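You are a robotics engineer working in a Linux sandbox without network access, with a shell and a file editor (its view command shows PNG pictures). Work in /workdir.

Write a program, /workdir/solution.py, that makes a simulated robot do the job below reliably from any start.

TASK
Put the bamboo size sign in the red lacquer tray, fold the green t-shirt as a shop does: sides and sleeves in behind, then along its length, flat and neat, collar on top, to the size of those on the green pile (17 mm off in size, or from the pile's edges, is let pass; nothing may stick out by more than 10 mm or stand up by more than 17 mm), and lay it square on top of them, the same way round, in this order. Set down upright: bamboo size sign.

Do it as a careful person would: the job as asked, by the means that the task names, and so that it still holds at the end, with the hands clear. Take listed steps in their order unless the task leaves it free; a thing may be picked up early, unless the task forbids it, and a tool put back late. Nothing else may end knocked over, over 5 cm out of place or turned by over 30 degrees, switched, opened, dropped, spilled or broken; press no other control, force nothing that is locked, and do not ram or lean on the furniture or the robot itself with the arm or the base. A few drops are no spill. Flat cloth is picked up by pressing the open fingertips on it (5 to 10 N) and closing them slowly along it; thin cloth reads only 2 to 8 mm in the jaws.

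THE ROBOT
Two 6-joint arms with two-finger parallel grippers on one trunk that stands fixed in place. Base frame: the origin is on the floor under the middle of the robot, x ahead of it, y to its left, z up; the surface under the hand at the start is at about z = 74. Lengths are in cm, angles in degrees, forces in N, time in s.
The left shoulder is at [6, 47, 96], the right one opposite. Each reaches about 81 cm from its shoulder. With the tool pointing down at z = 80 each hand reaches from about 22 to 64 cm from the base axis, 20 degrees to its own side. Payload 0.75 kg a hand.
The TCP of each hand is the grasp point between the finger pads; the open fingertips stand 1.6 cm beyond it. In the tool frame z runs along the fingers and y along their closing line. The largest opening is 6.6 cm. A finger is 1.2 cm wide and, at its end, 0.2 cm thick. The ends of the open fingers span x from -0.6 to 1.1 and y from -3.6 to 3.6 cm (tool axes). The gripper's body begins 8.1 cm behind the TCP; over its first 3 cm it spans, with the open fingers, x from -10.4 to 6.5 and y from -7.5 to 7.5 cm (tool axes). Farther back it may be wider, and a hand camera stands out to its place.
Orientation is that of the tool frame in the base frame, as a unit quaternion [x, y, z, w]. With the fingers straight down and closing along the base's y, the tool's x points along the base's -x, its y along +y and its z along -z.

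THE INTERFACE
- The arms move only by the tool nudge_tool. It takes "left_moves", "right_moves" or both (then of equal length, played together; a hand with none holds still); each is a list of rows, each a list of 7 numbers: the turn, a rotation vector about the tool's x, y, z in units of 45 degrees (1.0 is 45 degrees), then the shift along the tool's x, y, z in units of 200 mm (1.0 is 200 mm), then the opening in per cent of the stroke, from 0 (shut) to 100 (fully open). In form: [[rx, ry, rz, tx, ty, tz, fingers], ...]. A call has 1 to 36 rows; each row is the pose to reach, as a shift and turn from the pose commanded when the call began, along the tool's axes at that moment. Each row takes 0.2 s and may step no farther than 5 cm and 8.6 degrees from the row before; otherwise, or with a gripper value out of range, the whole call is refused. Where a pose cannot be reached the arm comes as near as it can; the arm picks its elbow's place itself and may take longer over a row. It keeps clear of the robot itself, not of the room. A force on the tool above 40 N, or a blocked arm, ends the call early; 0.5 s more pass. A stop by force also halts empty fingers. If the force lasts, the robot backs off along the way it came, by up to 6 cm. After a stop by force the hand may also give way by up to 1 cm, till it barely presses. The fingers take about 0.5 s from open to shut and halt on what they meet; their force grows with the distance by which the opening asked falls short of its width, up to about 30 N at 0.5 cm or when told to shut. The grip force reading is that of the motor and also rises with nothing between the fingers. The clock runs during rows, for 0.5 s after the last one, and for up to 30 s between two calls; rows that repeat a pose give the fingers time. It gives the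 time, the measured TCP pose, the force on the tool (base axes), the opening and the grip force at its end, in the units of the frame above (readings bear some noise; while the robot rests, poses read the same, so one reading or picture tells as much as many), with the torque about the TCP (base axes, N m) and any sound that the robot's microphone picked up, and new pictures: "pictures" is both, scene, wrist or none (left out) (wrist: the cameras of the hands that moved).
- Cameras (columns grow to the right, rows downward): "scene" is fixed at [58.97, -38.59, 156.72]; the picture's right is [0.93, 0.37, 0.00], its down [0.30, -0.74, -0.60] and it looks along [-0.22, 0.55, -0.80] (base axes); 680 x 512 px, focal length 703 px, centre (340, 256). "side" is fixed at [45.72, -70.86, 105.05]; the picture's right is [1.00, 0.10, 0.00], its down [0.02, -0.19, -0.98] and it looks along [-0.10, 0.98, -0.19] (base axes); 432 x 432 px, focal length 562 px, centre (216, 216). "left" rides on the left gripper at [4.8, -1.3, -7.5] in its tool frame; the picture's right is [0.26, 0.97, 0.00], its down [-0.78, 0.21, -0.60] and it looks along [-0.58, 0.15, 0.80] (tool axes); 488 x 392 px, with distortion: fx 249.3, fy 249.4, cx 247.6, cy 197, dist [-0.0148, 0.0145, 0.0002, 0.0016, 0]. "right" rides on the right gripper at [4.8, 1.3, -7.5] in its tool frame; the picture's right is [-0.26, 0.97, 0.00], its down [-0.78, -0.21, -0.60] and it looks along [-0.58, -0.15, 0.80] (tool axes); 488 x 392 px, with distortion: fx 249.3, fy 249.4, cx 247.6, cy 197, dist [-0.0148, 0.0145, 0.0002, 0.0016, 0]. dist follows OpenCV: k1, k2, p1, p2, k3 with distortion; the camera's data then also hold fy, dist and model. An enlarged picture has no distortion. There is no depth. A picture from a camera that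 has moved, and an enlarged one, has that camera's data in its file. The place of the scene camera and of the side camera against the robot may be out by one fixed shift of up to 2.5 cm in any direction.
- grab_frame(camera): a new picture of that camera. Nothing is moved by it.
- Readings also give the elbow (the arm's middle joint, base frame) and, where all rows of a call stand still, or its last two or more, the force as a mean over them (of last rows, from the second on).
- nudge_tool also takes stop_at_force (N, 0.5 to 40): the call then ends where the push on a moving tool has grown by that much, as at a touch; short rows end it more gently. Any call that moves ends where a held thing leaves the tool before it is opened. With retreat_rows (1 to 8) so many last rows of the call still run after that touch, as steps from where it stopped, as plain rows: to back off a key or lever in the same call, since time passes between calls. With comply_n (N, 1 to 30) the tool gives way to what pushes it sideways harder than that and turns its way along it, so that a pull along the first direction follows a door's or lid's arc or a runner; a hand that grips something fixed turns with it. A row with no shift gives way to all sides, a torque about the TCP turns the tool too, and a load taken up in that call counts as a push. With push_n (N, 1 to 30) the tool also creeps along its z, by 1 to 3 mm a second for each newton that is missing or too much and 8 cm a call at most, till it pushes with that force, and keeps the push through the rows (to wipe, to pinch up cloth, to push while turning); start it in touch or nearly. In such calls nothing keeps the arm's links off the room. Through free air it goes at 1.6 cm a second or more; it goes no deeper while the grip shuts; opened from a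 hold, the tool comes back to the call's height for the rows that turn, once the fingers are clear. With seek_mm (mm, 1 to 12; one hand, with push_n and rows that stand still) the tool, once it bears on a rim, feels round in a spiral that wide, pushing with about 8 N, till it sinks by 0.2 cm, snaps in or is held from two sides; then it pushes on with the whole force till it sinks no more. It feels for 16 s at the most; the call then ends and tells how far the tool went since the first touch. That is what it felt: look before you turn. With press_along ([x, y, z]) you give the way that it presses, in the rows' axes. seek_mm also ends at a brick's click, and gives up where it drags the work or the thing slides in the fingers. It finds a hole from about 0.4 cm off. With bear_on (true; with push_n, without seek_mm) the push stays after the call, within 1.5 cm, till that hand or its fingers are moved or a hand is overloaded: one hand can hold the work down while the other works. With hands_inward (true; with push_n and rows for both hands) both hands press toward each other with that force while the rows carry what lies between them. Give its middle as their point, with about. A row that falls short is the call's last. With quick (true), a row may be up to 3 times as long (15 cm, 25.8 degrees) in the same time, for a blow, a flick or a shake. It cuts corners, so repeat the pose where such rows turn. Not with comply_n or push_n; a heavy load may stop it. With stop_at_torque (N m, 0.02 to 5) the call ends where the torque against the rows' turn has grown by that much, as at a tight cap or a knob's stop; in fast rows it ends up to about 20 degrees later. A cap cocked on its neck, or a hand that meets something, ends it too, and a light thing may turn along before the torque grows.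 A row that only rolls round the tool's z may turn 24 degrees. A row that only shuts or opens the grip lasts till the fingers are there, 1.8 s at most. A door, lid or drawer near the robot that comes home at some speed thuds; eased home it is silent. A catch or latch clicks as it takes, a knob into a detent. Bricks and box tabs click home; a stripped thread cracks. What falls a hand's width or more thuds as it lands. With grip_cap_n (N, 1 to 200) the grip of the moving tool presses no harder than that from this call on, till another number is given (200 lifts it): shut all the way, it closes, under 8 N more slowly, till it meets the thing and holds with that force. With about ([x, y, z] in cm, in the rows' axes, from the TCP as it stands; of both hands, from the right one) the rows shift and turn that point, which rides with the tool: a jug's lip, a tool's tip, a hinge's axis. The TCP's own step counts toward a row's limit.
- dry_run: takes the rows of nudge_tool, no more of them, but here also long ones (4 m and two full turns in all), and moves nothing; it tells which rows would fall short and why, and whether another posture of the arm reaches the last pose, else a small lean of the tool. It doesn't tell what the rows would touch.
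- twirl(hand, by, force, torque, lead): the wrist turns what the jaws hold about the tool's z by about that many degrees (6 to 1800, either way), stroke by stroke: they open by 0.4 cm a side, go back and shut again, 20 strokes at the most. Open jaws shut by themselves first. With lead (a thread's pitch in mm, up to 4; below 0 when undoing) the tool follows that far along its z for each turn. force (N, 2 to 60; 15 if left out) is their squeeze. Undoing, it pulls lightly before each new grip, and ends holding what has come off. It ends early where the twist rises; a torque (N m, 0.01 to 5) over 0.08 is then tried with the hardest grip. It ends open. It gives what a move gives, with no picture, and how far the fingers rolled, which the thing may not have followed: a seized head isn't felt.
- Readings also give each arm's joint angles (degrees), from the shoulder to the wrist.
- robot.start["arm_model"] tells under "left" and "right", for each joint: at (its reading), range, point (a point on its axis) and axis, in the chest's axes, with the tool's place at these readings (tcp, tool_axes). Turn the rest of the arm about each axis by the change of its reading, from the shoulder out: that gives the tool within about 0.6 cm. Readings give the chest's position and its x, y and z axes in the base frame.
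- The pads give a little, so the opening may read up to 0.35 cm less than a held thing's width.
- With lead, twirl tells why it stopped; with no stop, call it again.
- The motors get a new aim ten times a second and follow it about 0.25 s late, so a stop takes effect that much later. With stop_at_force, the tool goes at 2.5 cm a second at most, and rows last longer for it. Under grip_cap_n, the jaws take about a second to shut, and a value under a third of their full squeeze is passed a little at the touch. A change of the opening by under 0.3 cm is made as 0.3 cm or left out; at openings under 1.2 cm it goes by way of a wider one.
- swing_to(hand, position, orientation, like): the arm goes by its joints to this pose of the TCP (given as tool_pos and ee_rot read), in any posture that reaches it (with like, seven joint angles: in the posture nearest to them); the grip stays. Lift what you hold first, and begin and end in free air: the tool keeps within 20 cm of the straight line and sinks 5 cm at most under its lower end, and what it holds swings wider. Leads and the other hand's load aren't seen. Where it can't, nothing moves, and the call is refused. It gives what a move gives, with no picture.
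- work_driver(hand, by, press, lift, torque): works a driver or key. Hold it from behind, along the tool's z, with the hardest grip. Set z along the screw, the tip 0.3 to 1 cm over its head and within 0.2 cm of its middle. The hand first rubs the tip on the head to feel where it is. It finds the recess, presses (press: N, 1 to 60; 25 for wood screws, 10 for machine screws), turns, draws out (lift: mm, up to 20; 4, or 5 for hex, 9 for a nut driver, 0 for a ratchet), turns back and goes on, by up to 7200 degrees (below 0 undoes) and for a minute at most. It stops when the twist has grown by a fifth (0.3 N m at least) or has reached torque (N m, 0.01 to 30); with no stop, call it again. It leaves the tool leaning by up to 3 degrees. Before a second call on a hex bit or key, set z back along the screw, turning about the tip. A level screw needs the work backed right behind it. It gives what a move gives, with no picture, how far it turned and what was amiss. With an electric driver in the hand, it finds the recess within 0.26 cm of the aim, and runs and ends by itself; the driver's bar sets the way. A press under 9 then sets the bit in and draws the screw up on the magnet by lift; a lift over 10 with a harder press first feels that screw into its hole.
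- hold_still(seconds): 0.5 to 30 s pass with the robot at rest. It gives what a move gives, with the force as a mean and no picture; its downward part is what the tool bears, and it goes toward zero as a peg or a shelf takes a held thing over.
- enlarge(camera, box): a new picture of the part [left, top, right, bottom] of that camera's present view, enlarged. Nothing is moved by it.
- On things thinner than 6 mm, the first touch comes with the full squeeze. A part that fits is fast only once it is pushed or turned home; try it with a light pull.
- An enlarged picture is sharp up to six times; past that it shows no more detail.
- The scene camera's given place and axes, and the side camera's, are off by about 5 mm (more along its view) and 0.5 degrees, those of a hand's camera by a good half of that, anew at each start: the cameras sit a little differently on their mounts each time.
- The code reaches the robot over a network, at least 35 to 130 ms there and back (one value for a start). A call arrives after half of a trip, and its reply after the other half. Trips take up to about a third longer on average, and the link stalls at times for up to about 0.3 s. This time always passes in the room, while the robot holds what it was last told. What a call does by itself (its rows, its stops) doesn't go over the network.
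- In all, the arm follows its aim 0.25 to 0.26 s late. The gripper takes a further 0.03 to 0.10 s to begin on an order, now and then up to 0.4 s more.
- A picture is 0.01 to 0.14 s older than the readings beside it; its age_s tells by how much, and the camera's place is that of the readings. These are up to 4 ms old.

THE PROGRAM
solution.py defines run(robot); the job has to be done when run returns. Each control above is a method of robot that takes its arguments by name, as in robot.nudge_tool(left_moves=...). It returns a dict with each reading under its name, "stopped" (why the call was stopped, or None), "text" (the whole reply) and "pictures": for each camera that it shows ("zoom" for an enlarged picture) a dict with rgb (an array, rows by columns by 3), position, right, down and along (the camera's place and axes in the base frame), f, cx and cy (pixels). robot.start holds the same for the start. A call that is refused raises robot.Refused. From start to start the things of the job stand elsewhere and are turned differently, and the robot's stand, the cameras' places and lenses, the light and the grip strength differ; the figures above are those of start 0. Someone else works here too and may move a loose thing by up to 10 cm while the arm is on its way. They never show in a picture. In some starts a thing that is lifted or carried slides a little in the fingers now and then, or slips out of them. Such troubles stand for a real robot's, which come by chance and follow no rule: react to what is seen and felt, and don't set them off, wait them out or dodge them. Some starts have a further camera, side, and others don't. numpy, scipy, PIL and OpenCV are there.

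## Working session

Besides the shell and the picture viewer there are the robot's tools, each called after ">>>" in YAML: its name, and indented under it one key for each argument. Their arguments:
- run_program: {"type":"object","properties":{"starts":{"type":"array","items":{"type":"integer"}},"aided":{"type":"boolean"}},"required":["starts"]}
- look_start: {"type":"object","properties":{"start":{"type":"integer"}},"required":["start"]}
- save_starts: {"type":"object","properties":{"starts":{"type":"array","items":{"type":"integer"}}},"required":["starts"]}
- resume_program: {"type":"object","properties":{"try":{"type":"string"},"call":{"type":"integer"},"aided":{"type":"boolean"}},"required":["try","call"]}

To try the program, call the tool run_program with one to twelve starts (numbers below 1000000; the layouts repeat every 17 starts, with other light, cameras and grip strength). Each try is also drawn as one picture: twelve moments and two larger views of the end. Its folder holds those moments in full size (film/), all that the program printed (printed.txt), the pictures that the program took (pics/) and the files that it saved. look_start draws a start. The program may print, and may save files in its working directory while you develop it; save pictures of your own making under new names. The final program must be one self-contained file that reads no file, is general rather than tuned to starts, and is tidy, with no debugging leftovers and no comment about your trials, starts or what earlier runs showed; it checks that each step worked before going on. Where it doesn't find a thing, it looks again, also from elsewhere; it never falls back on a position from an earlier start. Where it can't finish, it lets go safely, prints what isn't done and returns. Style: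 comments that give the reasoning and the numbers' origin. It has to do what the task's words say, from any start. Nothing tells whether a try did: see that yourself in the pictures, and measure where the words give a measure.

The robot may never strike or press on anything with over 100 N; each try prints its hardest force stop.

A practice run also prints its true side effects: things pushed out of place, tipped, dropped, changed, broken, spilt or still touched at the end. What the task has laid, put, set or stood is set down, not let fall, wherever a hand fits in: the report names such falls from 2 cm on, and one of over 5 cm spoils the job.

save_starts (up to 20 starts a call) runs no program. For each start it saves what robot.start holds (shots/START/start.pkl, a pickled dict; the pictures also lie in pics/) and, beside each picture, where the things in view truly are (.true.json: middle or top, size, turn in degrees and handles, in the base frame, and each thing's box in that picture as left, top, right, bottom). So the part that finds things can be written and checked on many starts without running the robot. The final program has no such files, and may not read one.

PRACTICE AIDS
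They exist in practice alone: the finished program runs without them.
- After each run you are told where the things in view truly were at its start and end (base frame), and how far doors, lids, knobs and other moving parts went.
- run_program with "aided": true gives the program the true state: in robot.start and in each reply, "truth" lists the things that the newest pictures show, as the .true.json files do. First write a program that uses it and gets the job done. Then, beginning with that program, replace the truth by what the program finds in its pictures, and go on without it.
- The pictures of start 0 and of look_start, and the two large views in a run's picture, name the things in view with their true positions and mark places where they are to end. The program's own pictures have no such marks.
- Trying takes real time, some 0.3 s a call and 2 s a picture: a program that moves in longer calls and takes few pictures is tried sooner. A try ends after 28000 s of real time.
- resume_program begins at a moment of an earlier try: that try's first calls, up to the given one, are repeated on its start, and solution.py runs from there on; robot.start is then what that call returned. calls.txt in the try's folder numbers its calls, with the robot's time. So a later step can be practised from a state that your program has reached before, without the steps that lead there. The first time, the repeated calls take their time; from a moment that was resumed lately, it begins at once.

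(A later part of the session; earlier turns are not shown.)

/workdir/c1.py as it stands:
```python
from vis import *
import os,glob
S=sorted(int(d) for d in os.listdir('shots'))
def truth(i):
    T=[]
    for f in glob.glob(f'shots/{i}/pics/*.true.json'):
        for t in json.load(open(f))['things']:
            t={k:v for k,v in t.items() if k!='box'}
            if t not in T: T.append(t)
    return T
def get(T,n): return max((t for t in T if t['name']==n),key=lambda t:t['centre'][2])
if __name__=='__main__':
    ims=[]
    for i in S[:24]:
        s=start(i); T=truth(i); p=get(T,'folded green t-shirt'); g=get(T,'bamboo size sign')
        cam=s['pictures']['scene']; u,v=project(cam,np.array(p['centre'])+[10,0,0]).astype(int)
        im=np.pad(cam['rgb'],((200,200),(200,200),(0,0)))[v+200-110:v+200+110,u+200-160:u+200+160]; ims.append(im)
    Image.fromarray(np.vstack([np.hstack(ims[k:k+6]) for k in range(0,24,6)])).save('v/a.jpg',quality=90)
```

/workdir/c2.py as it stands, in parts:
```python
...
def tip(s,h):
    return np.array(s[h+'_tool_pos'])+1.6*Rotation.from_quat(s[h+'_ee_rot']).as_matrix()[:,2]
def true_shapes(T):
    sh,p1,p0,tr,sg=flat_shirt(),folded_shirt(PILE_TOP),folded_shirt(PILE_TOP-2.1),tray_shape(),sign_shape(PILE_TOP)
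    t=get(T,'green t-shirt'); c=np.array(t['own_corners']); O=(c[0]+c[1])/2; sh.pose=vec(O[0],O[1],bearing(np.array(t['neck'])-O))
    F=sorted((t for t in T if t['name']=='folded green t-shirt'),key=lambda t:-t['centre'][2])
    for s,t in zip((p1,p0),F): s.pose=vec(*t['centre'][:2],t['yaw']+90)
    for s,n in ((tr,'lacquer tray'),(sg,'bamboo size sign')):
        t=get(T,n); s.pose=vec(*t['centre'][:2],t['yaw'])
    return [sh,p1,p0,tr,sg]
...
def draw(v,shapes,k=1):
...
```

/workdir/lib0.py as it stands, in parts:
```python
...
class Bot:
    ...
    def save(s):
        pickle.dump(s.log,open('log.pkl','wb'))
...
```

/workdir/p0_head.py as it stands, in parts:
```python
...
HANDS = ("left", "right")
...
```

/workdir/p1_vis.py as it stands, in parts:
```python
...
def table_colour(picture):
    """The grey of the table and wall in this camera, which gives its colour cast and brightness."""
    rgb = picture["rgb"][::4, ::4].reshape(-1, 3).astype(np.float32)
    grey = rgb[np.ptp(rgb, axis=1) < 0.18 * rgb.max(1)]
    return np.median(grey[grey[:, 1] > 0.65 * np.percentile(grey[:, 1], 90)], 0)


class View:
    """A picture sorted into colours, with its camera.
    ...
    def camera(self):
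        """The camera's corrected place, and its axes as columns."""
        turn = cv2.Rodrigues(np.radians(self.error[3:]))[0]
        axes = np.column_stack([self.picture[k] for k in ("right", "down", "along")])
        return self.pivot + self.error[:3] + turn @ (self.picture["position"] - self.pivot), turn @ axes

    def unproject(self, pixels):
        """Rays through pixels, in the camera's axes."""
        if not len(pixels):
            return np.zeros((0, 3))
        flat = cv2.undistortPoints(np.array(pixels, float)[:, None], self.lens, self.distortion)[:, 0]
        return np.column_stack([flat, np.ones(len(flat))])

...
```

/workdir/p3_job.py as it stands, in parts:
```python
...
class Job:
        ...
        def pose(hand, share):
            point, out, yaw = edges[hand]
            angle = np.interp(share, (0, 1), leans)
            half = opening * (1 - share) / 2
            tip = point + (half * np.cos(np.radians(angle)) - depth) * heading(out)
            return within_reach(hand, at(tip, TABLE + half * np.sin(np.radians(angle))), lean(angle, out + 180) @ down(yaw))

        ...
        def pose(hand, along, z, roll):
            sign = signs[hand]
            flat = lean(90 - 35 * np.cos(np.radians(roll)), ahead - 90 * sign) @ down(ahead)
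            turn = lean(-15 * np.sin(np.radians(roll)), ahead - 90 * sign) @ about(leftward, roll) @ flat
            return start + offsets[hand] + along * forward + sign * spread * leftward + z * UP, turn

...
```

```bash
cd /workdir && cat vis.py sheet.py mock.py
```

```text
import numpy as np, cv2, pickle, json
from PIL import Image
def project(cam,P):
    P=np.asarray(P,float); d=P-np.asarray(cam['position'])
    z=d@np.asarray(cam['along']); z=np.where(z<1e-3,1e-3,z)
    x=d@np.asarray(cam['right'])/z; y=d@np.asarray(cam['down'])/z
    if 'dist' in cam and cam['dist'] is not None:
        k1,k2,p1,p2,k3=cam['dist']; r2=np.minimum(x*x+y*y,4)
        s=1+k1*r2+k2*r2*r2+k3*r2**3
        x,y=x*s+2*p1*x*y+p2*(r2+2*x*x),y*s+p1*(r2+2*y*y)+2*p2*x*y
    return np.stack([cam['f']*x+cam['cx'],cam.get('fy',cam['f'])*y+cam['cy']],-1)
def top(cam,z=74.3,x0=10,x1=80,y0=-50,y1=50,s=10,grid=True):
    X,Y=np.meshgrid(np.arange(x1,x0,-1/s),np.arange(y1,y0,-1/s),indexing='ij')
    uv=(project(cam,np.stack([X,Y,np.full_like(X,z)],-1))-0.5).astype(np.float32)
    im=cv2.remap(cam['rgb'],uv[...,0],uv[...,1],cv2.INTER_LINEAR)
    if grid:
        o=im.copy()
        for x in range(int(np.ceil(x0/5))*5,int(x1),5):
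            r=int((x1-x)*s); cv2.line(o,(0,r),(im.shape[1],r),(255,255,0),1)
        for y in range(int(np.ceil(y0/5))*5,int(y1),5):
            c=int((y1-y)*s); cv2.line(o,(c,0),(c,im.shape[0]),(255,255,0),1)
        im=cv2.addWeighted(im,.8,o,.2,0)
        for x in range(int(np.ceil(x0/10))*10,int(x1),10): cv2.putText(im,str(x),(0,int((x1-x)*s)),0,.4,(255,255,0))
        for y in range(int(np.ceil(y0/10))*10,int(y1),10): cv2.putText(im,str(y),(int((y1-y)*s),10),0,.4,(255,255,0))
    return im
def ray(cam,u,v):
    x=(u-cam['cx'])/cam['f']; y=(v-cam['cy'])/cam.get('fy',cam['f'])
    return np.asarray(cam['along'])+x*np.asarray(cam['right'])+y*np.asarray(cam['down'])
def hit(cam,u,v,z,ax=2):
    d=ray(cam,u,v); p=np.asarray(cam['position']); return p+d*(z-p[ax])/d[ax]
def start(i): return pickle.load(open(f'shots/{i}/start.pkl','rb'))
def greenness(rgb):
    b=cv2.GaussianBlur(rgb.astype(np.float32),(0,0),.8)
    return (b[...,1]-(b[...,0]+b[...,2])/2)/(b[...,1]+10)
def pics(run):
    import glob
    L=pickle.load(open(glob.glob(f'runs/{run}*')[0]+'/log.pkl' if not __import__('os').path.isdir(f'runs/{run}') else f'runs/{run}/log.pkl','rb')); out=[]; last={}
    for k,(tag,rep,cmd) in enumerate(L):
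        last={**last,**rep}
        for c,cam in (rep.get('pictures') or {}).items(): out.append((k,c,cam,rep.get('truth'),last))
    return out
import sys,glob,os
from PIL import Image,ImageDraw
def sheet(files,out,cols=4,w=450):
    ims=[Image.open(f).convert('RGB') for f in files]
    h=int(w*max(i.height/i.width for i in ims)); h=min(h,w)
    W=Image.new('RGB',(w*cols,h*((len(ims)+cols-1)//cols)))
    for k,(f,i) in enumerate(zip(files,ims)):
        s=min(w/i.width,h/i.height); i=i.resize((int(i.width*s),int(i.height*s)),Image.LANCZOS)
        ImageDraw.Draw(i).text((3,3),os.path.basename(f)[:-4],fill=(255,255,0))
        W.paste(i,((k%cols)*w,(k//cols)*h))
    W.save(out,quality=88)
if __name__=='__main__':
    d=glob.glob('runs/'+sys.argv[1]+'*')[0]; cols=int(sys.argv[2]); w=int(sys.argv[3])
    fs=[]
    for p in sys.argv[4:]: fs+=sorted(glob.glob(f'{d}/pics/*{p}*.png'))
    sheet(fs,'v/a.jpg',cols,w)
"""stand-in with drawn pictures: catches exceptions, refused rows, joint limits and near collisions before a slow real run"""
import os,sys,numpy as np,cv2,kin,itertools
from c2 import *
def box(x,y,z,n=(3,3,2)): return np.array(list(itertools.product(*[np.linspace(*r,k) for r,k in zip((x,y,z),n)])))
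BODY=np.vstack([box((-2.5,2.5),(-7.5,7.5),(-11.1,-8.1),(3,7,2)),box((3.5,6.5),(-2.3,2.3),(-9.5,-7)),box((-10.4,-3),(-2.5,2.5),(-14,-8.1),(4,3,3)),box((-3.5,3.5),(-3,3),(-21,-11),(3,3,4))])
class Mock:
    class Refused(Exception): pass
    def __init__(s,i):
        s.start=start(i); s.t=0; s.o={h:100 for h in HANDS}; s.T=true_shapes(truth(i)); s.stage=''; s.worst={}
        s.P={h:(np.array(s.start[h+'_tool_pos'],float),Rotation.from_quat(s.start[h+'_ee_rot']).as_matrix()) for h in HANDS}; s.P0=dict(s.P)
        s.J={h:kin.joints(h,*s.P[h]) for h in HANDS}; s.wall=round((s.T[1].pose[0]-33.3)/5)*5+72.5
        s.fing={h:cv2.morphologyEx((s.start['pictures'][h]['rgb'].max(2)<70).astype(np.uint8),cv2.MORPH_OPEN,np.ones((7,7)))>0 for h in HANDS}
        for h in HANDS: s.fing[h][:100]=0
    def rep(s):
        r=dict(s.start); r.update(time=round(s.t,1),stopped=None,text='',pictures={})
        for h,(p,R) in s.P.items():
            p=p.copy(); p[2]+=max(0,74.1-(p+1.6*R[:,2])[2]); r[h+'_gripper_force']=25.
            r[h+'_tool_pos']=list(p); r[h+'_ee_rot']=list(Rotation.from_matrix(R).as_quat()); r[h+'_width']=max(2.9 if 'sign' in s.stage else 1.0 if 'pile' in s.stage else .4,s.o[h]*.066)
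        return r
    def low(s,k,v):
        k=(s.stage,k); s.worst[k]=min(s.worst.get(k,1e9),v)
    def check(s,hands):
        B={h:s.P[h][0]+BODY@s.P[h][1].T for h in HANDS}
        s.low('hands',cKDTree(B['left']).query(B['right'])[0].min()-1)
        for h in hands:
            p,R=s.P[h]; j=kin.joints(h,p,R); alt=j+[0,0,0,180,-2*j[4],180]
            C=[s.J[h]+wrap(x-s.J[h]) for x in (j,alt)]; j=min(C,key=lambda x:abs(x-s.J[h]).sum())
            os.environ.get('J')==s.stage+h[0] and print(j.round(),(p+1.6*R[:,2]).round(1),R[:,2].round(2)); s.low(h[0]+' jump',(45-abs(j-s.J[h]).max())/5); s.J[h]=j
            s.low(h[0]+' j4',(175-abs(j[3]))/4); s.low(h[0]+' j6',(175-abs(j[5]))/4); s.low(h[0]+' j5',min(126-j[4],j[4]+105)/2); s.low(h[0]+' sing',abs(j[4])/5)
            s.low(h[0]+' reach',G['spare_reach'](h,p+1.6*R[:,2],R)+1.2)
            b=B[h]; s.low(h[0]+' table',b[:,2].min()-74); s.low(h[0]+' wall',s.wall-b[:,0].max()); s.low(h[0]+' platform',np.maximum(b[:,0]-17.5,b[:,2]-83.3).min())
            for n,t,d,z in (('pile',s.T[1],(12,10.5),78.2),('sign',s.T[4],(4.5,1.5),s.T[4].levels[-1])):
                s.low(h[0]+' '+n,np.maximum((abs(t.local(b))-d).max(1),b[:,2]-z).min())
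    def nudge_tool(s,left_moves=None,right_moves=None,quick=False,**kw):
        k=3 if quick else 1; M={h:m for h,m in (('left',left_moves),('right',right_moves)) if m is not None}; P0=dict(s.P)
        n,=set(map(len,M.values())); assert 1<=n<=36
        for i in range(n):
            for h in M:
                m=np.array(M[h][i]); p0,R0=P0[h]; p=p0+R0@m[3:6]*20; R=R0@Rotation.from_rotvec(m[:3]*np.pi/4).as_matrix()
                assert np.linalg.norm(p-s.P[h][0])<=5*k and np.degrees(Rotation.from_matrix(R.T@s.P[h][1]).magnitude())<=8.6*k,'row too long'
                s.P[h]=(p,R); s.o[h]=m[6]
            s.check(M)
        if 'push_n' in kw and 'sign' not in s.stage:
            for h in M:
                p,R=s.P[h]; s.P[h]=(p+R[:,2]*(74.1-.11*kw['push_n']-(p+1.6*R[:,2])[2])/R[2,2],R)
        s.t+=.2*n+.6; return s.rep()
    def grab_frame(s,camera):
        pic=dict(s.start['pictures'][camera])
        if camera in HANDS:
            M=s.P[camera][1]@s.P0[camera][1].T; pic['position']=s.P[camera][0]+M@(pic['position']-s.P0[camera][0])
            for k in('right','down','along'): pic[k]=M@pic[k]
        im=np.full_like(pic['rgb'],160); A=np.column_stack([pic[k] for k in('right','down','along')])
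        for t in (s.T[3],s.T[2],s.T[1],s.T[0],s.T[4]):
            for z in np.linspace(t.levels[0],t.levels[-1],12):
                d=(np.column_stack([t.points@t.axes().T+t.pose[:2],np.full(len(t.points),z)])-pic['position'])@A; d=d[d[:,2]>1]
                if len(d)>2: cv2.fillPoly(im,[np.int32((d[:,:2]/d[:,2:]*pic['f']+[pic['cx']-.5,pic['cy']-.5])*8)],{'green':(75,130,90),'red':(130,50,45),'wood':(190,150,90)}[t.colour],shift=3)
        if camera in HANDS: im[s.fing[camera]]=35
        pic['rgb']=im; r=s.rep(); r['pictures']={camera:pic}; return r
    def hold_still(s,seconds): s.t+=seconds; return s.rep()
    def swing_to(s,hand,position,orientation,like=None): s.P[hand]=(np.array(position),Rotation.from_quat(orientation).as_matrix()); s.t+=1; return s.rep()
    def advance(s,job):
        T=s.T; pile=T[1]
        def cut(lo,hi,pose): T[0]=Shape.polygon('green',[p for k,p in enumerate([(a,np.clip(b,lo,hi)) for a,b in flat_shirt().points[::3]]) ] and dedupe([(a,np.clip(b,lo,hi)) for a,b in flat_shirt().points[::3]]),[74.4]); T[0].pose=vec(*pose)
        if s.moved<3: return
        if s.stage=='move_sign': T[4]=sign_shape(74.5); T[4].pose=T[3].pose
        if s.stage=='turn_shirt': T[0].pose=vec(job.middle,-30.5,88)
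        if s.stage=='fold_first_side': cut(-9.4,30,(52.6,-29,91))
        if s.stage=='fold_second_side': cut(-9.4,9.4,(52.6,-29,91))
        if s.stage=='turn_strip': cut(-9.4,9.4,(*pile.point((66-pile.pose[0])-33.5*np.radians(pile.yaw),-33.5)[:2],180+pile.yaw))
        if s.stage=='fold_in_half': T[0]=folded_shirt(76.6); T[0].pose=job.shirt.pose+[.5,.5,2]
        if s.stage=='lay_on_pile': T[0]=folded_shirt(80.8); T[0].pose=pile.pose
def dedupe(P): return [p for p,q in zip(P,[(1e9,1e9)]+P) if np.hypot(p[0]-q[0],p[1]-q[1])>.01]
if __name__=='__main__':
  for i in map(int,sys.argv[2:]):
    G={}; exec(compile(open('solution.py').read(),'solution.py','exec'),G); G['startno']=lambda:i; G['STOP_AT']=None; m=Mock(i%17); m.moved=0
    if sys.argv[1]=='q': G['_log']=lambda *a: print(*a) if 'Traceback' in str(a[0]) else None
    st,lk,nt=G['stage'],G['Job'].look,m.nudge_tool
    def stage(job,name): m.stage=name; m.moved=0; st(job,name)
    def look(job,*a,**k): m.advance(job); return lk(job,*a,**k)
    def nudge(**k): m.moved+=1; return nt(**k)
    G['stage']=stage; G['Job'].look=look; m.nudge_tool=nudge
    G['run'](m); print(i,'sim time',round(m.t),{' '.join(k):round(float(v),1) for k,v in m.worst.items() if v<1.8})
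```

```bash
cd /workdir && cat > rl.py <<'EOF'
"""read a run's log"""
import pickle,glob,sys
from c2 import *
from vis import top,project
def load(run,i):
    d=sorted(glob.glob(f'runs/{int(run):03}_start{i}'))[0]
    L,S=pickle.load(open(d+'/log.pkl','rb')); out=[]; last={}
    for k,(who,kw,rep) in enumerate(L):
        last={**last,**rep}
        for c,cam in (rep.get('pictures') or {}).items(): out.append(dict(k=k,c=c,cam=cam,truth=rep.get('truth'),r=last,who=who))
    return L,S,out
def starts(run): return sorted(int(d.split('start')[-1]) for d in glob.glob(f'runs/{int(run):03}_start*'))
def grid(ims,cols,name='v/a.jpg',w=None):
    if w: ims=[cv2.resize(i,(w,int(w*i.shape[0]/i.shape[1])),interpolation=cv2.INTER_AREA) for i in ims]
    H=max(i.shape[0] for i in ims); W=max(i.shape[1] for i in ims)
    ims=[np.pad(i,((0,H-i.shape[0]),(0,W-i.shape[1]),(0,0))) for i in ims]
    ims+=[np.zeros_like(ims[0])]*(-len(ims)%cols)
    Image.fromarray(np.vstack([np.hstack(ims[k:k+cols]) for k in range(0,len(ims),cols)])).save(name,quality=88)
def label(im,t):
    im=np.ascontiguousarray(im); cv2.putText(im,str(t),(4,im.shape[0]-6),0,.55,(255,255,255),3); cv2.putText(im,str(t),(4,im.shape[0]-6),0,.55,(200,0,0),1); return im
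def mkview(p,st=None,fitted=False):
    c=p['c']; g=st['grey'][c] if st and c in st['grey'] else table_colour(p['cam'])
    piv=tip(p['r'],c) if c in HANDS else np.array(p['cam']['position'],float)
    if fitted: return View(p['cam'],g,piv,(.03,.05),st['errors'][c])
    return View(p['cam'],g,piv,(.6,2.5) if c in HANDS else (1.3,.5))
EOF
cat > t6.py <<'EOF'
from rl import *
ims=[]
for i in (15,18,13):
    L,S,P=load(9,i); st=S[1][2]
    print([(p['k'],p['c']) for p in P])
    Q=[p for p in P if 'move_sign' in p['who'] and 'look' not in p['who']]
    for p in [Q[0],Q[-3],Q[-2],Q[-1]]:
        v=mkview(p,st,p['c']!='left'); ims.append(label(draw(v,[]),f"{i} {p['k']} {p['c']}"))
grid(ims,4,w=488)
EOF
python3 t6.py
```

```text
[(0, 'scene'), (0, 'right'), (0, 'left'), (0, 'side'), (2, 'left'), (3, 'right'), (4, 'scene'), (6, 'left'), (8, 'left'), (10, 'left'), (12, 'left'), (14, 'left'), (18, 'left'), (19, 'right'), (20, 'scene'), (26, 'left'), (27, 'right'), (28, 'scene'), (35, 'left'), (36, 'right')]
[(0, 'scene'), (0, 'right'), (0, 'left'), (0, 'side'), (2, 'left'), (3, 'right'), (4, 'scene'), (6, 'left'), (8, 'left'), (12, 'left'), (13, 'right'), (14, 'scene'), (20, 'left'), (21, 'right'), (22, 'scene'), (29, 'left'), (30, 'right')]
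[(0, 'scene'), (0, 'right'), (0, 'left'), (0, 'side'), (2, 'left'), (3, 'right'), (4, 'scene'), (6, 'left'), (8, 'left'), (10, 'left'), (12, 'left'), (14, 'left'), (18, 'left'), (19, 'right'), (20, 'scene'), (26, 'left'), (27, 'right'), (28, 'scene'), (35, 'left'), (36, 'right')]
```

View /workdir/v/a.jpg

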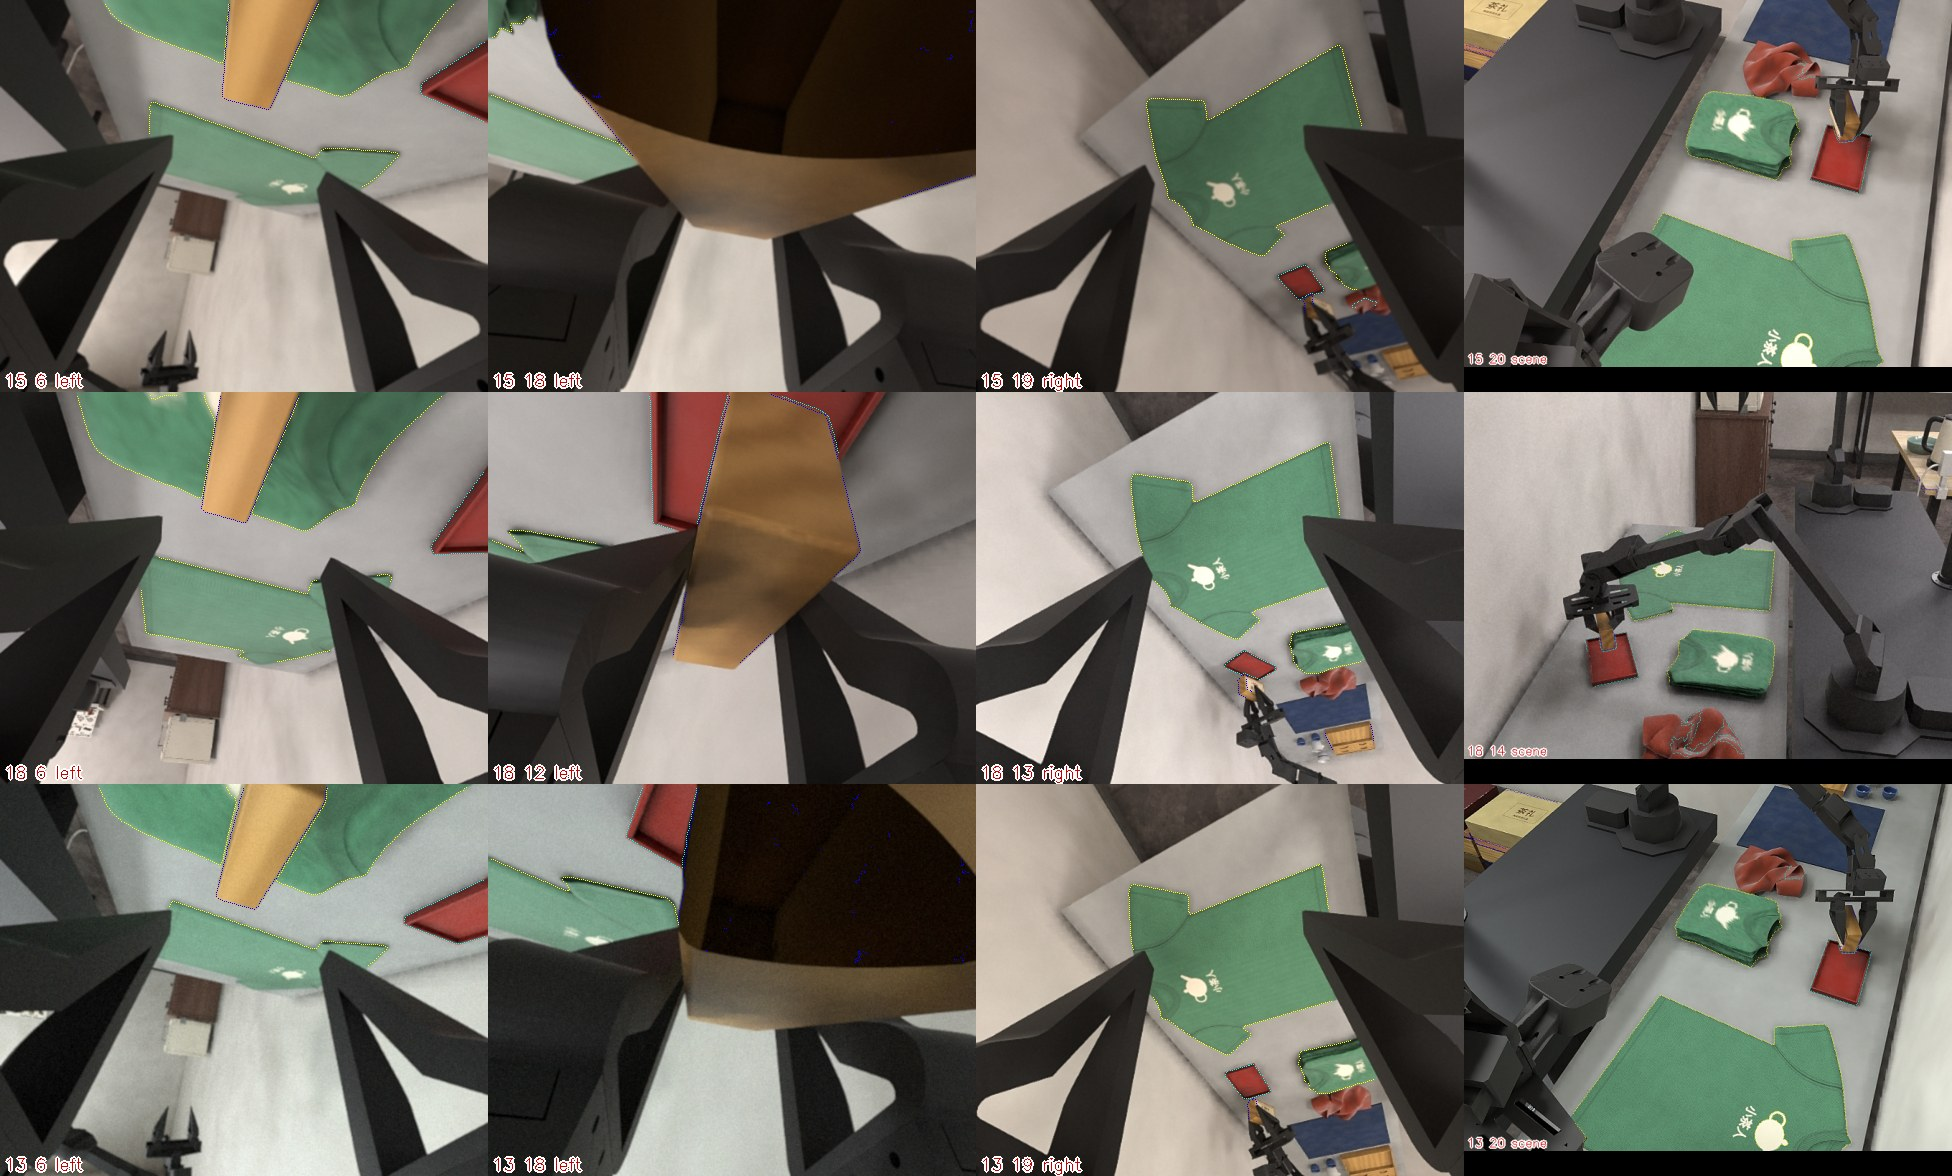

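```bash
cd /workdir && cat > t7.py <<'EOF'
from rl import *
ims=[]
for i in starts(9):
    L,S,P=load(9,i); st=S[1][2]
    T=[]
    for p in P[:7]:
        for t in p['truth'] or []:
            t={k:v for k,v in t.items() if k!='box'}
            if t['name'] not in [u['name'] for u in T] or (t['name'].startswith('folded') and t['centre'] not in [u['centre'] for u in T]): T.append(t)
    ts=true_shapes(T); po=st['poses']
    print(i,'shirt',(po[0]-ts[0].pose).round(1),'tray',(po[1]-ts[3].pose).round(1),'pile',(po[3]-ts[1].pose).round(1),'low',(po[4]-ts[2].pose).round(1), 'true pile',ts[1].pose.round(1),ts[2].pose.round(1))
    a,b=[mkview(p,st,True) for p in P[-2:]]
    def tp(v):
        o,ax=v.camera(); cam={**v.picture,'position':o,'right':ax[:,0],'down':ax[:,1],'along':ax[:,2]}; return top(cam,s=5,x0=10,x1=75,y0=-45,y1=48)
    A,B=tp(a),tp(b); A[:,260:]=B[:,260:]; ims.append(label(A,i))
grid(ims,4)
EOF
python3 t7.py
```

```text
Traceback (most recent call last):
  File "/workdir/t7.py", line 9, in <module>
    if t['name'] not in [u['name'] for u in T] or (t['name'].startswith('folded') and t['centre'] not in [u['centre'] for u in T]): T.append(t)
                                                                                                          ~^^^^^^^^^^
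KeyError: 'centre'
```

View /workdir/v/a.jpg

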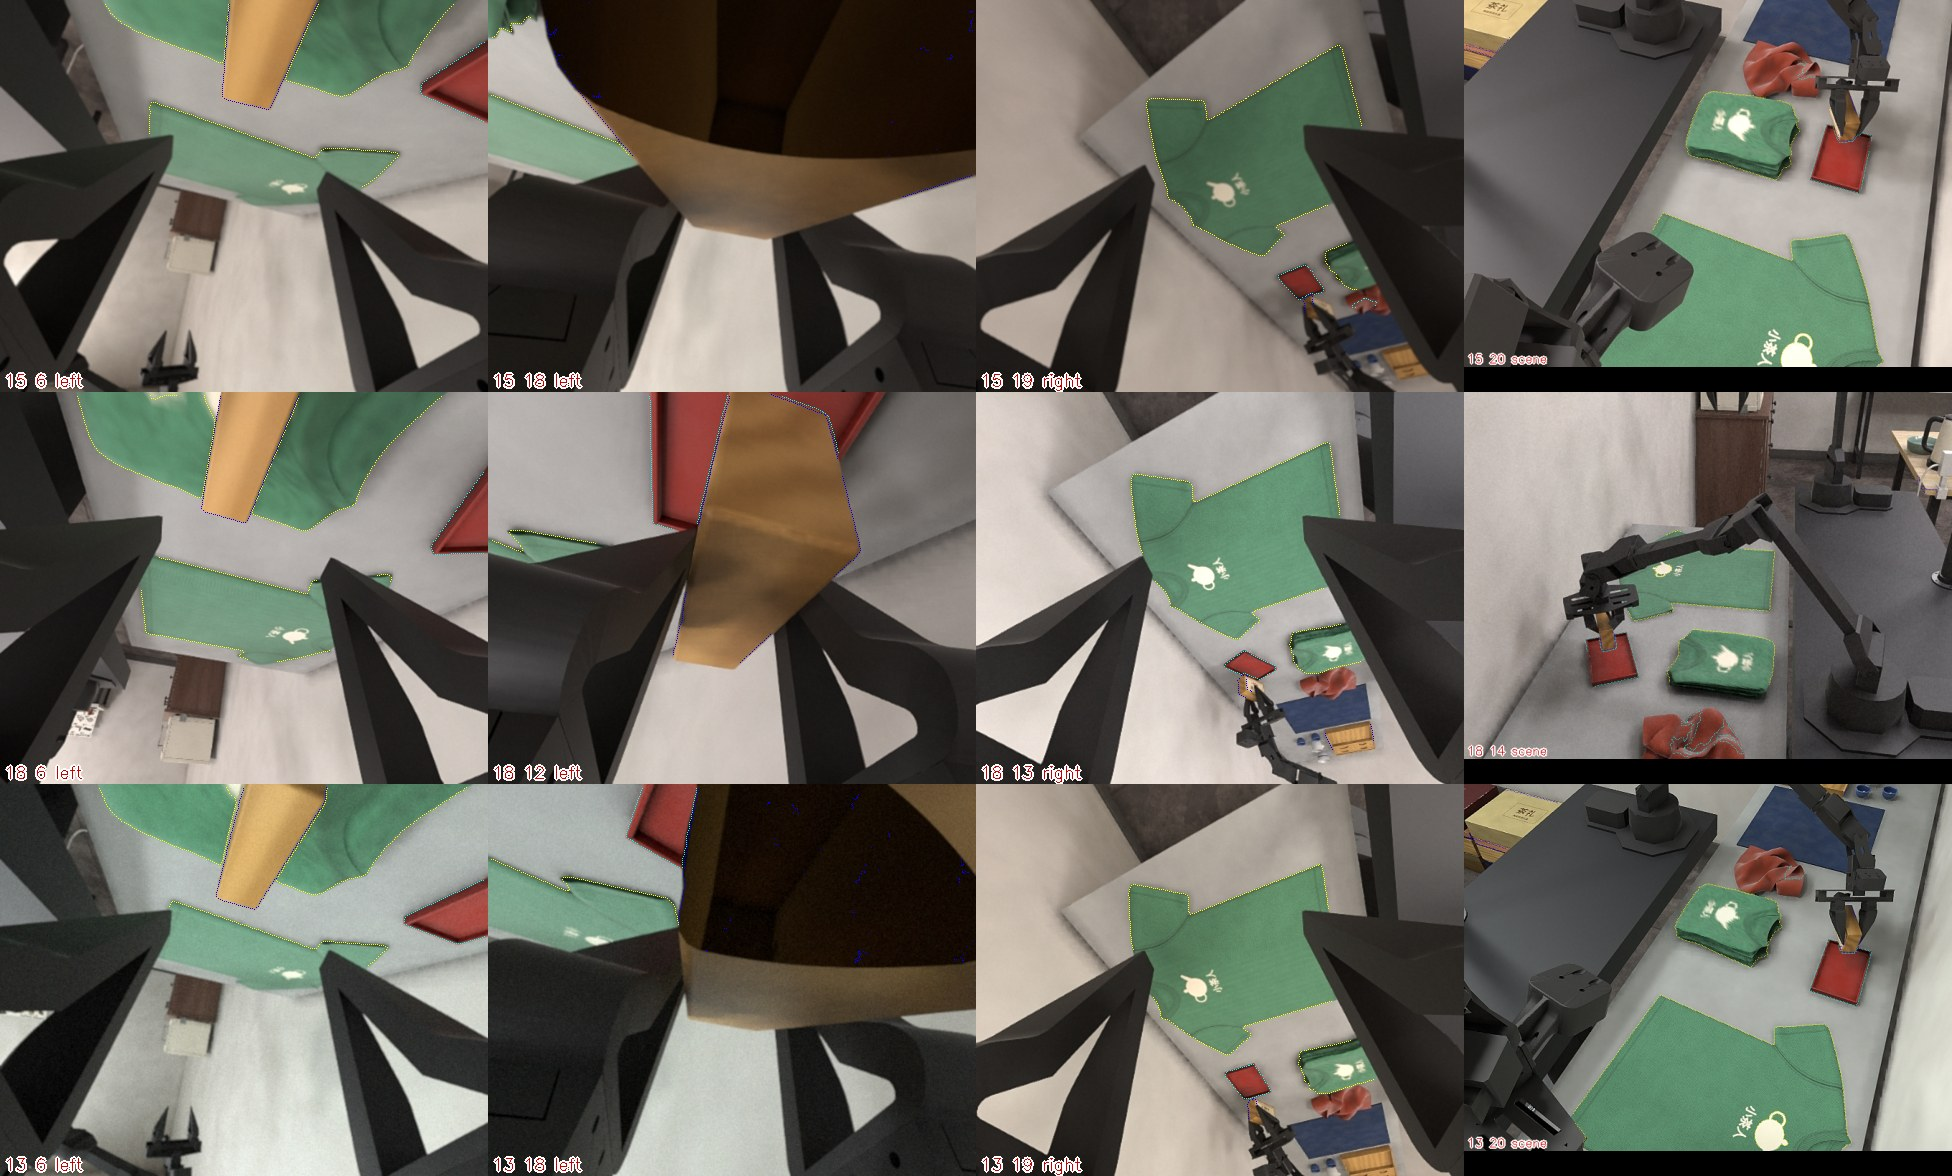

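```bash
cd /workdir && python3 - <<'EOF'
import re
s=open('t7.py').read()
a=s.index("    T=[]"); b=s.index("    ts=true_shapes(T)")
s=s[:a]+"    T=truth(i)\n"+s[b:]
open('t7.py','w').write(s)
s=open('rl.py').read()
s+='''
def tp(v,**k):
    o,ax=v.camera(); cam={**v.picture,'position':o,'right':ax[:,0],'down':ax[:,1],'along':ax[:,2]}; return top(cam,**k)
'''
open('rl.py','w').write(s)
EOF
python3 t7.py; python3 - <<'EOF'
from rl import *
L,S,P=load(9,0)
for t in P[-1]['truth']:
    if 'shirt' in t['name']: print({k:(v if len(str(v))<150 else str(v)[:150]) for k,v in t.items()})
EOF
```

```text
0 shirt [-0.   0.1 -0.3] tray [ 0.3 -0.1  0.3] pile [ 0.1  0.1 -0.1] low [0.1 0.3 0.9] true pile [33.5 31.7  3. ] [34.7 31.1  0. ]
5 shirt [ 0.3  0.2 -0.4] tray [ 0.8  0.1 -0.6] pile [ 0.3  0.2 -0.4] low [0.2 0.3 1.2] true pile [33.  32.9  4. ] [34.4 32.4  2. ]
6 shirt [ 0.2 -0.  -0.3] tray [ 0.7 -0.1 -0.4] pile [ 0.2 -0.   0.6] low [0.2 0.2 1.1] true pile [33.7 32.6  5. ] [35.  32.2  3. ]
8 shirt [ 0.1  0.5 -0.6] tray [ 0.8  0.4 -0.3] pile [ 0.1  0.6 -0.9] low [0.3 1.  1. ] true pile [29.1 32.6  0. ] [30.1 31.7 -2. ]
13 shirt [0.  0.3 0.3] tray [0.1 0.5 0.4] pile [-0.3  0.5  1. ] low [-0.1  0.9  1.8] true pile [33.2 31.   0. ] [34.3 30.2 -3. ]
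14 shirt [0.3 0.  0.1] tray [0.5 0.1 0.5] pile [0.  0.2 0.4] low [0.2 0.5 1.8] true pile [32.7 30.1  1. ] [33.8 29.3 -2. ]
15 shirt [ 0.4 -0.4  0.1] tray [ 0.7 -0.2  0.5] pile [ 0.2 -0.3  1.1] low [ 0.1 -0.3  0.9] true pile [33.4 30.4  5. ] [34.8 30.   3. ]
18 shirt [ 0.2  0.  -0.5] tray [ 0.8 -0.2 -0.2] pile [0.9 0.  0.2] low [-1.1  0.9  3.6] true pile [33. 30. -3.] [34.  28.9 -6. ]
19 shirt [ 0.3 -0.1 -0.2] tray [ 1.1 -0.2  0. ] pile [ 0.3 -0.1  0.6] low [0.3 0.1 1.4] true pile [33.4 33.3  5. ] [34.8 32.9  3. ]
29 shirt [ 0.2  0.5 -0.2] tray [0.7 0.5 0. ] pile [-0.1  0.6  0.5] low [0.5 1.1 0.9] true pile [38.7 30.6 -1. ] [39.7 29.7 -3. ]
44 shirt [ 0.4  0.3 -0.3] tray [ 1.   0.1 -0.7] pile [0.9 0.4 0.3] low [-1.2  0.1  3.8] true pile [38.1 29.9  7. ] [39.5 29.7  4. ]
50 shirt [ 0.5 -0.6  0.2] tray [ 0.7 -0.3  0.7] pile [-0.1 -0.4  1.2] low [0.4 0.6 2.2] true pile [38.7 31.5 -4. ] [39.7 30.2 -6. ]
{'name': 'green t-shirt', 'centre': [44.8, -8.3, 74.4], 'corners': [[54.9, 9.6, 74.2], [21.6, 7.8, 74.3], [25.5, -27.9, 74.2], [58.4, -31.3, 74.2]], 'top_z': 77.0, 'own_corners': [[25.5, -27.9, 74.2], [58.4, -31.3, 74.2], [70.3, -6.7, 74.1], [22.6, 8.6, 74.3]], 'lies_open': 0.98, 'neck': [49.3, 9.7, 74.2]}
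{'name': 'folded green t-shirt', 'centre': [33.5, 31.7, 77.1], 'size': [18.9, 22.9, 2.1], 'yaw': -87.0, 'tilt': 0, 'foot_top_z': [76.1, 78.2]}
{'name': 'folded green t-shirt', 'centre': [34.7, 31.1, 75.0], 'size': [18.9, 22.9, 2.1], 'yaw': -90.0, 'tilt': 0, 'foot_top_z': [73.8, 76.2]}
```

View /workdir/v/a.jpg

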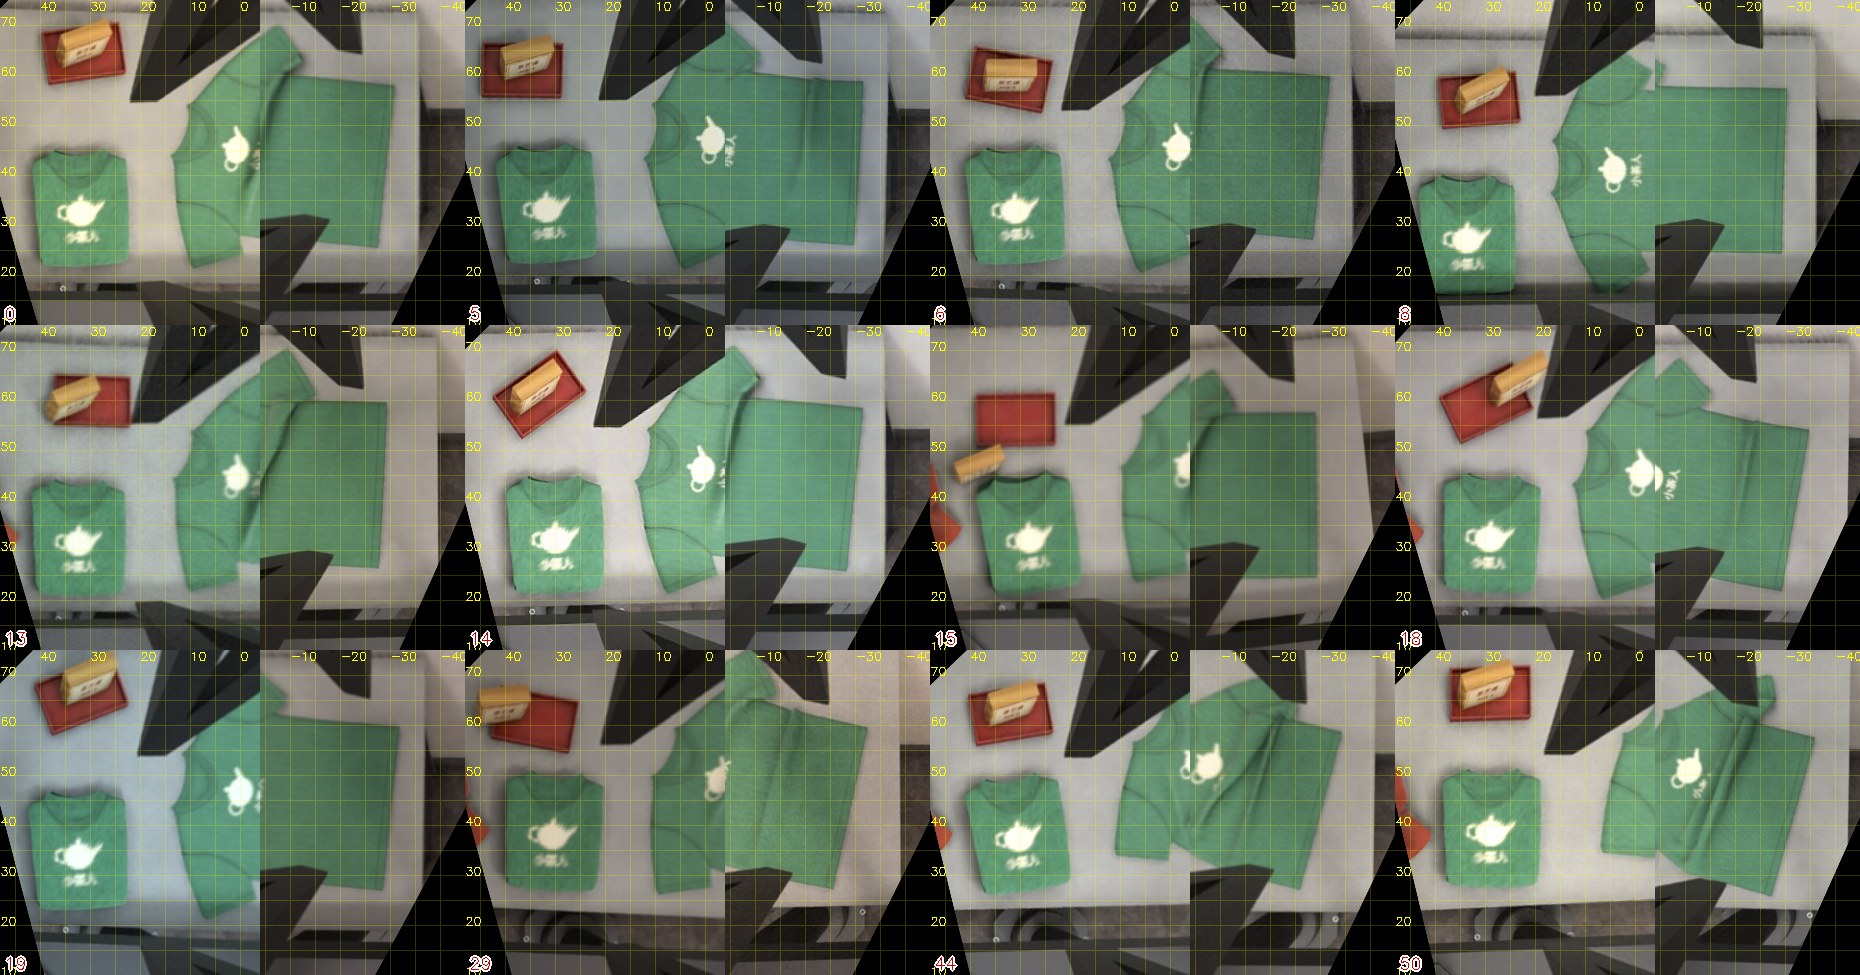

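```bash
cd /workdir && cat > t8.py <<'EOF'
from rl import *
for i in starts(9):
    L,S,P=load(9,i); st=S[1][2]; o=f'{i:3}'
    for c in HANDS:
        Q=[p for p in P if p['c']==c and 'look' in p['who']]
        a=Q[0]; va=mkview(a,st)
        for b in Q[1:]:
            vb=mkview(b,st)
            ga,gb=[cv2.cvtColor(x['cam']['rgb'],cv2.COLOR_RGB2GRAY) for x in (a,b)]
            m=~cv2.dilate((va.hidden|vb.hidden|va.masks['green']|vb.masks['green']).astype(np.uint8),np.ones((15,15))).astype(bool)
            p0=cv2.goodFeaturesToTrack(cv2.GaussianBlur(ga,(0,0),1),150,.02,8,mask=m.astype(np.uint8))
            p1,ok,_=cv2.calcOpticalFlowPyrLK(ga,gb,p0,None,winSize=(21,21),maxLevel=2)
            ra=va.unproject(p0[ok>0])@va.camera()[1].T; rb=vb.unproject(p1[ok>0])@vb.camera()[1].T
            # points on the table plane (or far) seen from the second place
            X=va.camera()[0]+ra*np.where(ra[:,2]<-.2,(74-va.camera()[0][2])/ra[:,2],200)[:,None]
            ra=X-vb.camera()[0]; ra/=np.linalg.norm(ra,axis=1)[:,None]; rb/=np.linalg.norm(rb,axis=1)[:,None]
            w=np.ones(len(ra))
            for s in (.05,.02,.01,.005,.003,.003):
                R,_=Rotation.align_vectors(ra,rb,w); e=np.linalg.norm(R.apply(rb)-ra,axis=1); w=1/(1+(e/s)**2)**2
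            dj=np.array(b['r'][c+'_joint angles'])-a['r'][c+'_joint angles']
            o+=f" | {c[0]} {R.as_rotvec(degrees=True).round(1)} n={(e<.004).sum()}/{len(e)}"
    print(o)
EOF
python3 t8.py
```

```text
  0 | l [-0.1 -0.   0. ] n=14/28 | l [ 0.  -0.  -0.1] n=11/28 | r [-0. -0.  0.] n=22/48 | r [-0.  0. -0.] n=13/48
  5 | l [-0.   0.   0.1] n=12/26 | l [ 8.1 -0.2  2.4] n=3/24 | r [ 0.  0. -0.] n=22/38 | r [ 0.6 -0.1  0.5] n=2/34
  6 | l [10.1 -3.2 -2.6] n=2/23 | l [ 7.7 -1.9  1.2] n=1/25 | r [ 0. -0.  0.] n=23/44 | r [-0.  -0.2  0.1] n=19/37
  8 | l [ 3.  -0.1  2.1] n=1/15 | l [0.2 0.2 0.3] n=4/15 | r [-0.  -0.2  0.1] n=14/33 | r [-0.  0.  0.] n=17/35
 13 | l [ 0.4 -0.1  0.5] n=4/138 | l [1.9 0.  1.7] n=2/121 | r [0.  0.1 0.1] n=5/23 | r [ 0.9 -0.   0.3] n=3/25
 14 | l [ 0.1  0.  -0.2] n=8/13 | l [-0.   0.   0.1] n=17/17 | r [-0.  -0.1  0. ] n=18/45 | r [-0. -0.  0.] n=23/45
 15 | l [0. 0. 0.] n=32/42 | l [0.1 0.  0.1] n=20/41 | r [ 0.  -0.1  0. ] n=16/35 | r [-0.1 -0.1  0.1] n=15/32
 18 | l [-0.3 -0.1 -0.1] n=2/22 | l [ 0.  -0.  -0.1] n=12/24 | r [-0.  -0.1  0. ] n=17/42 | r [-0.  -0.  -0.1] n=15/40
 19 | l [0.6 1.4 3.8] n=1/28 | l [ 0.1  0.1 -0. ] n=11/27 | r [-0.   0.1 -0. ] n=33/47 | r [-0.   0.1 -0. ] n=25/42
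 29 | l [-0.   0.1  0. ] n=20/40 | l [-0.   0.1  0.1] n=16/36 | r [-0.   0.1 -0.1] n=13/30 | r [ 0.   0.1 -0.1] n=9/29
 44 | l [ 0.1 -0.1  0.1] n=6/19 | l [0. 0. 0.] n=11/21 | r [ 0. -0. -0.] n=10/29 | r [-0.  -0.2  0. ] n=6/27
 50 | l [ 0.1 -0.1 -0. ] n=20/29 | l [-0.7 -0.2  2.9] n=4/23 | r [-0.1 -0.1  0. ] n=9/30 | r [-0.  -0.1  0. ] n=14/30
```

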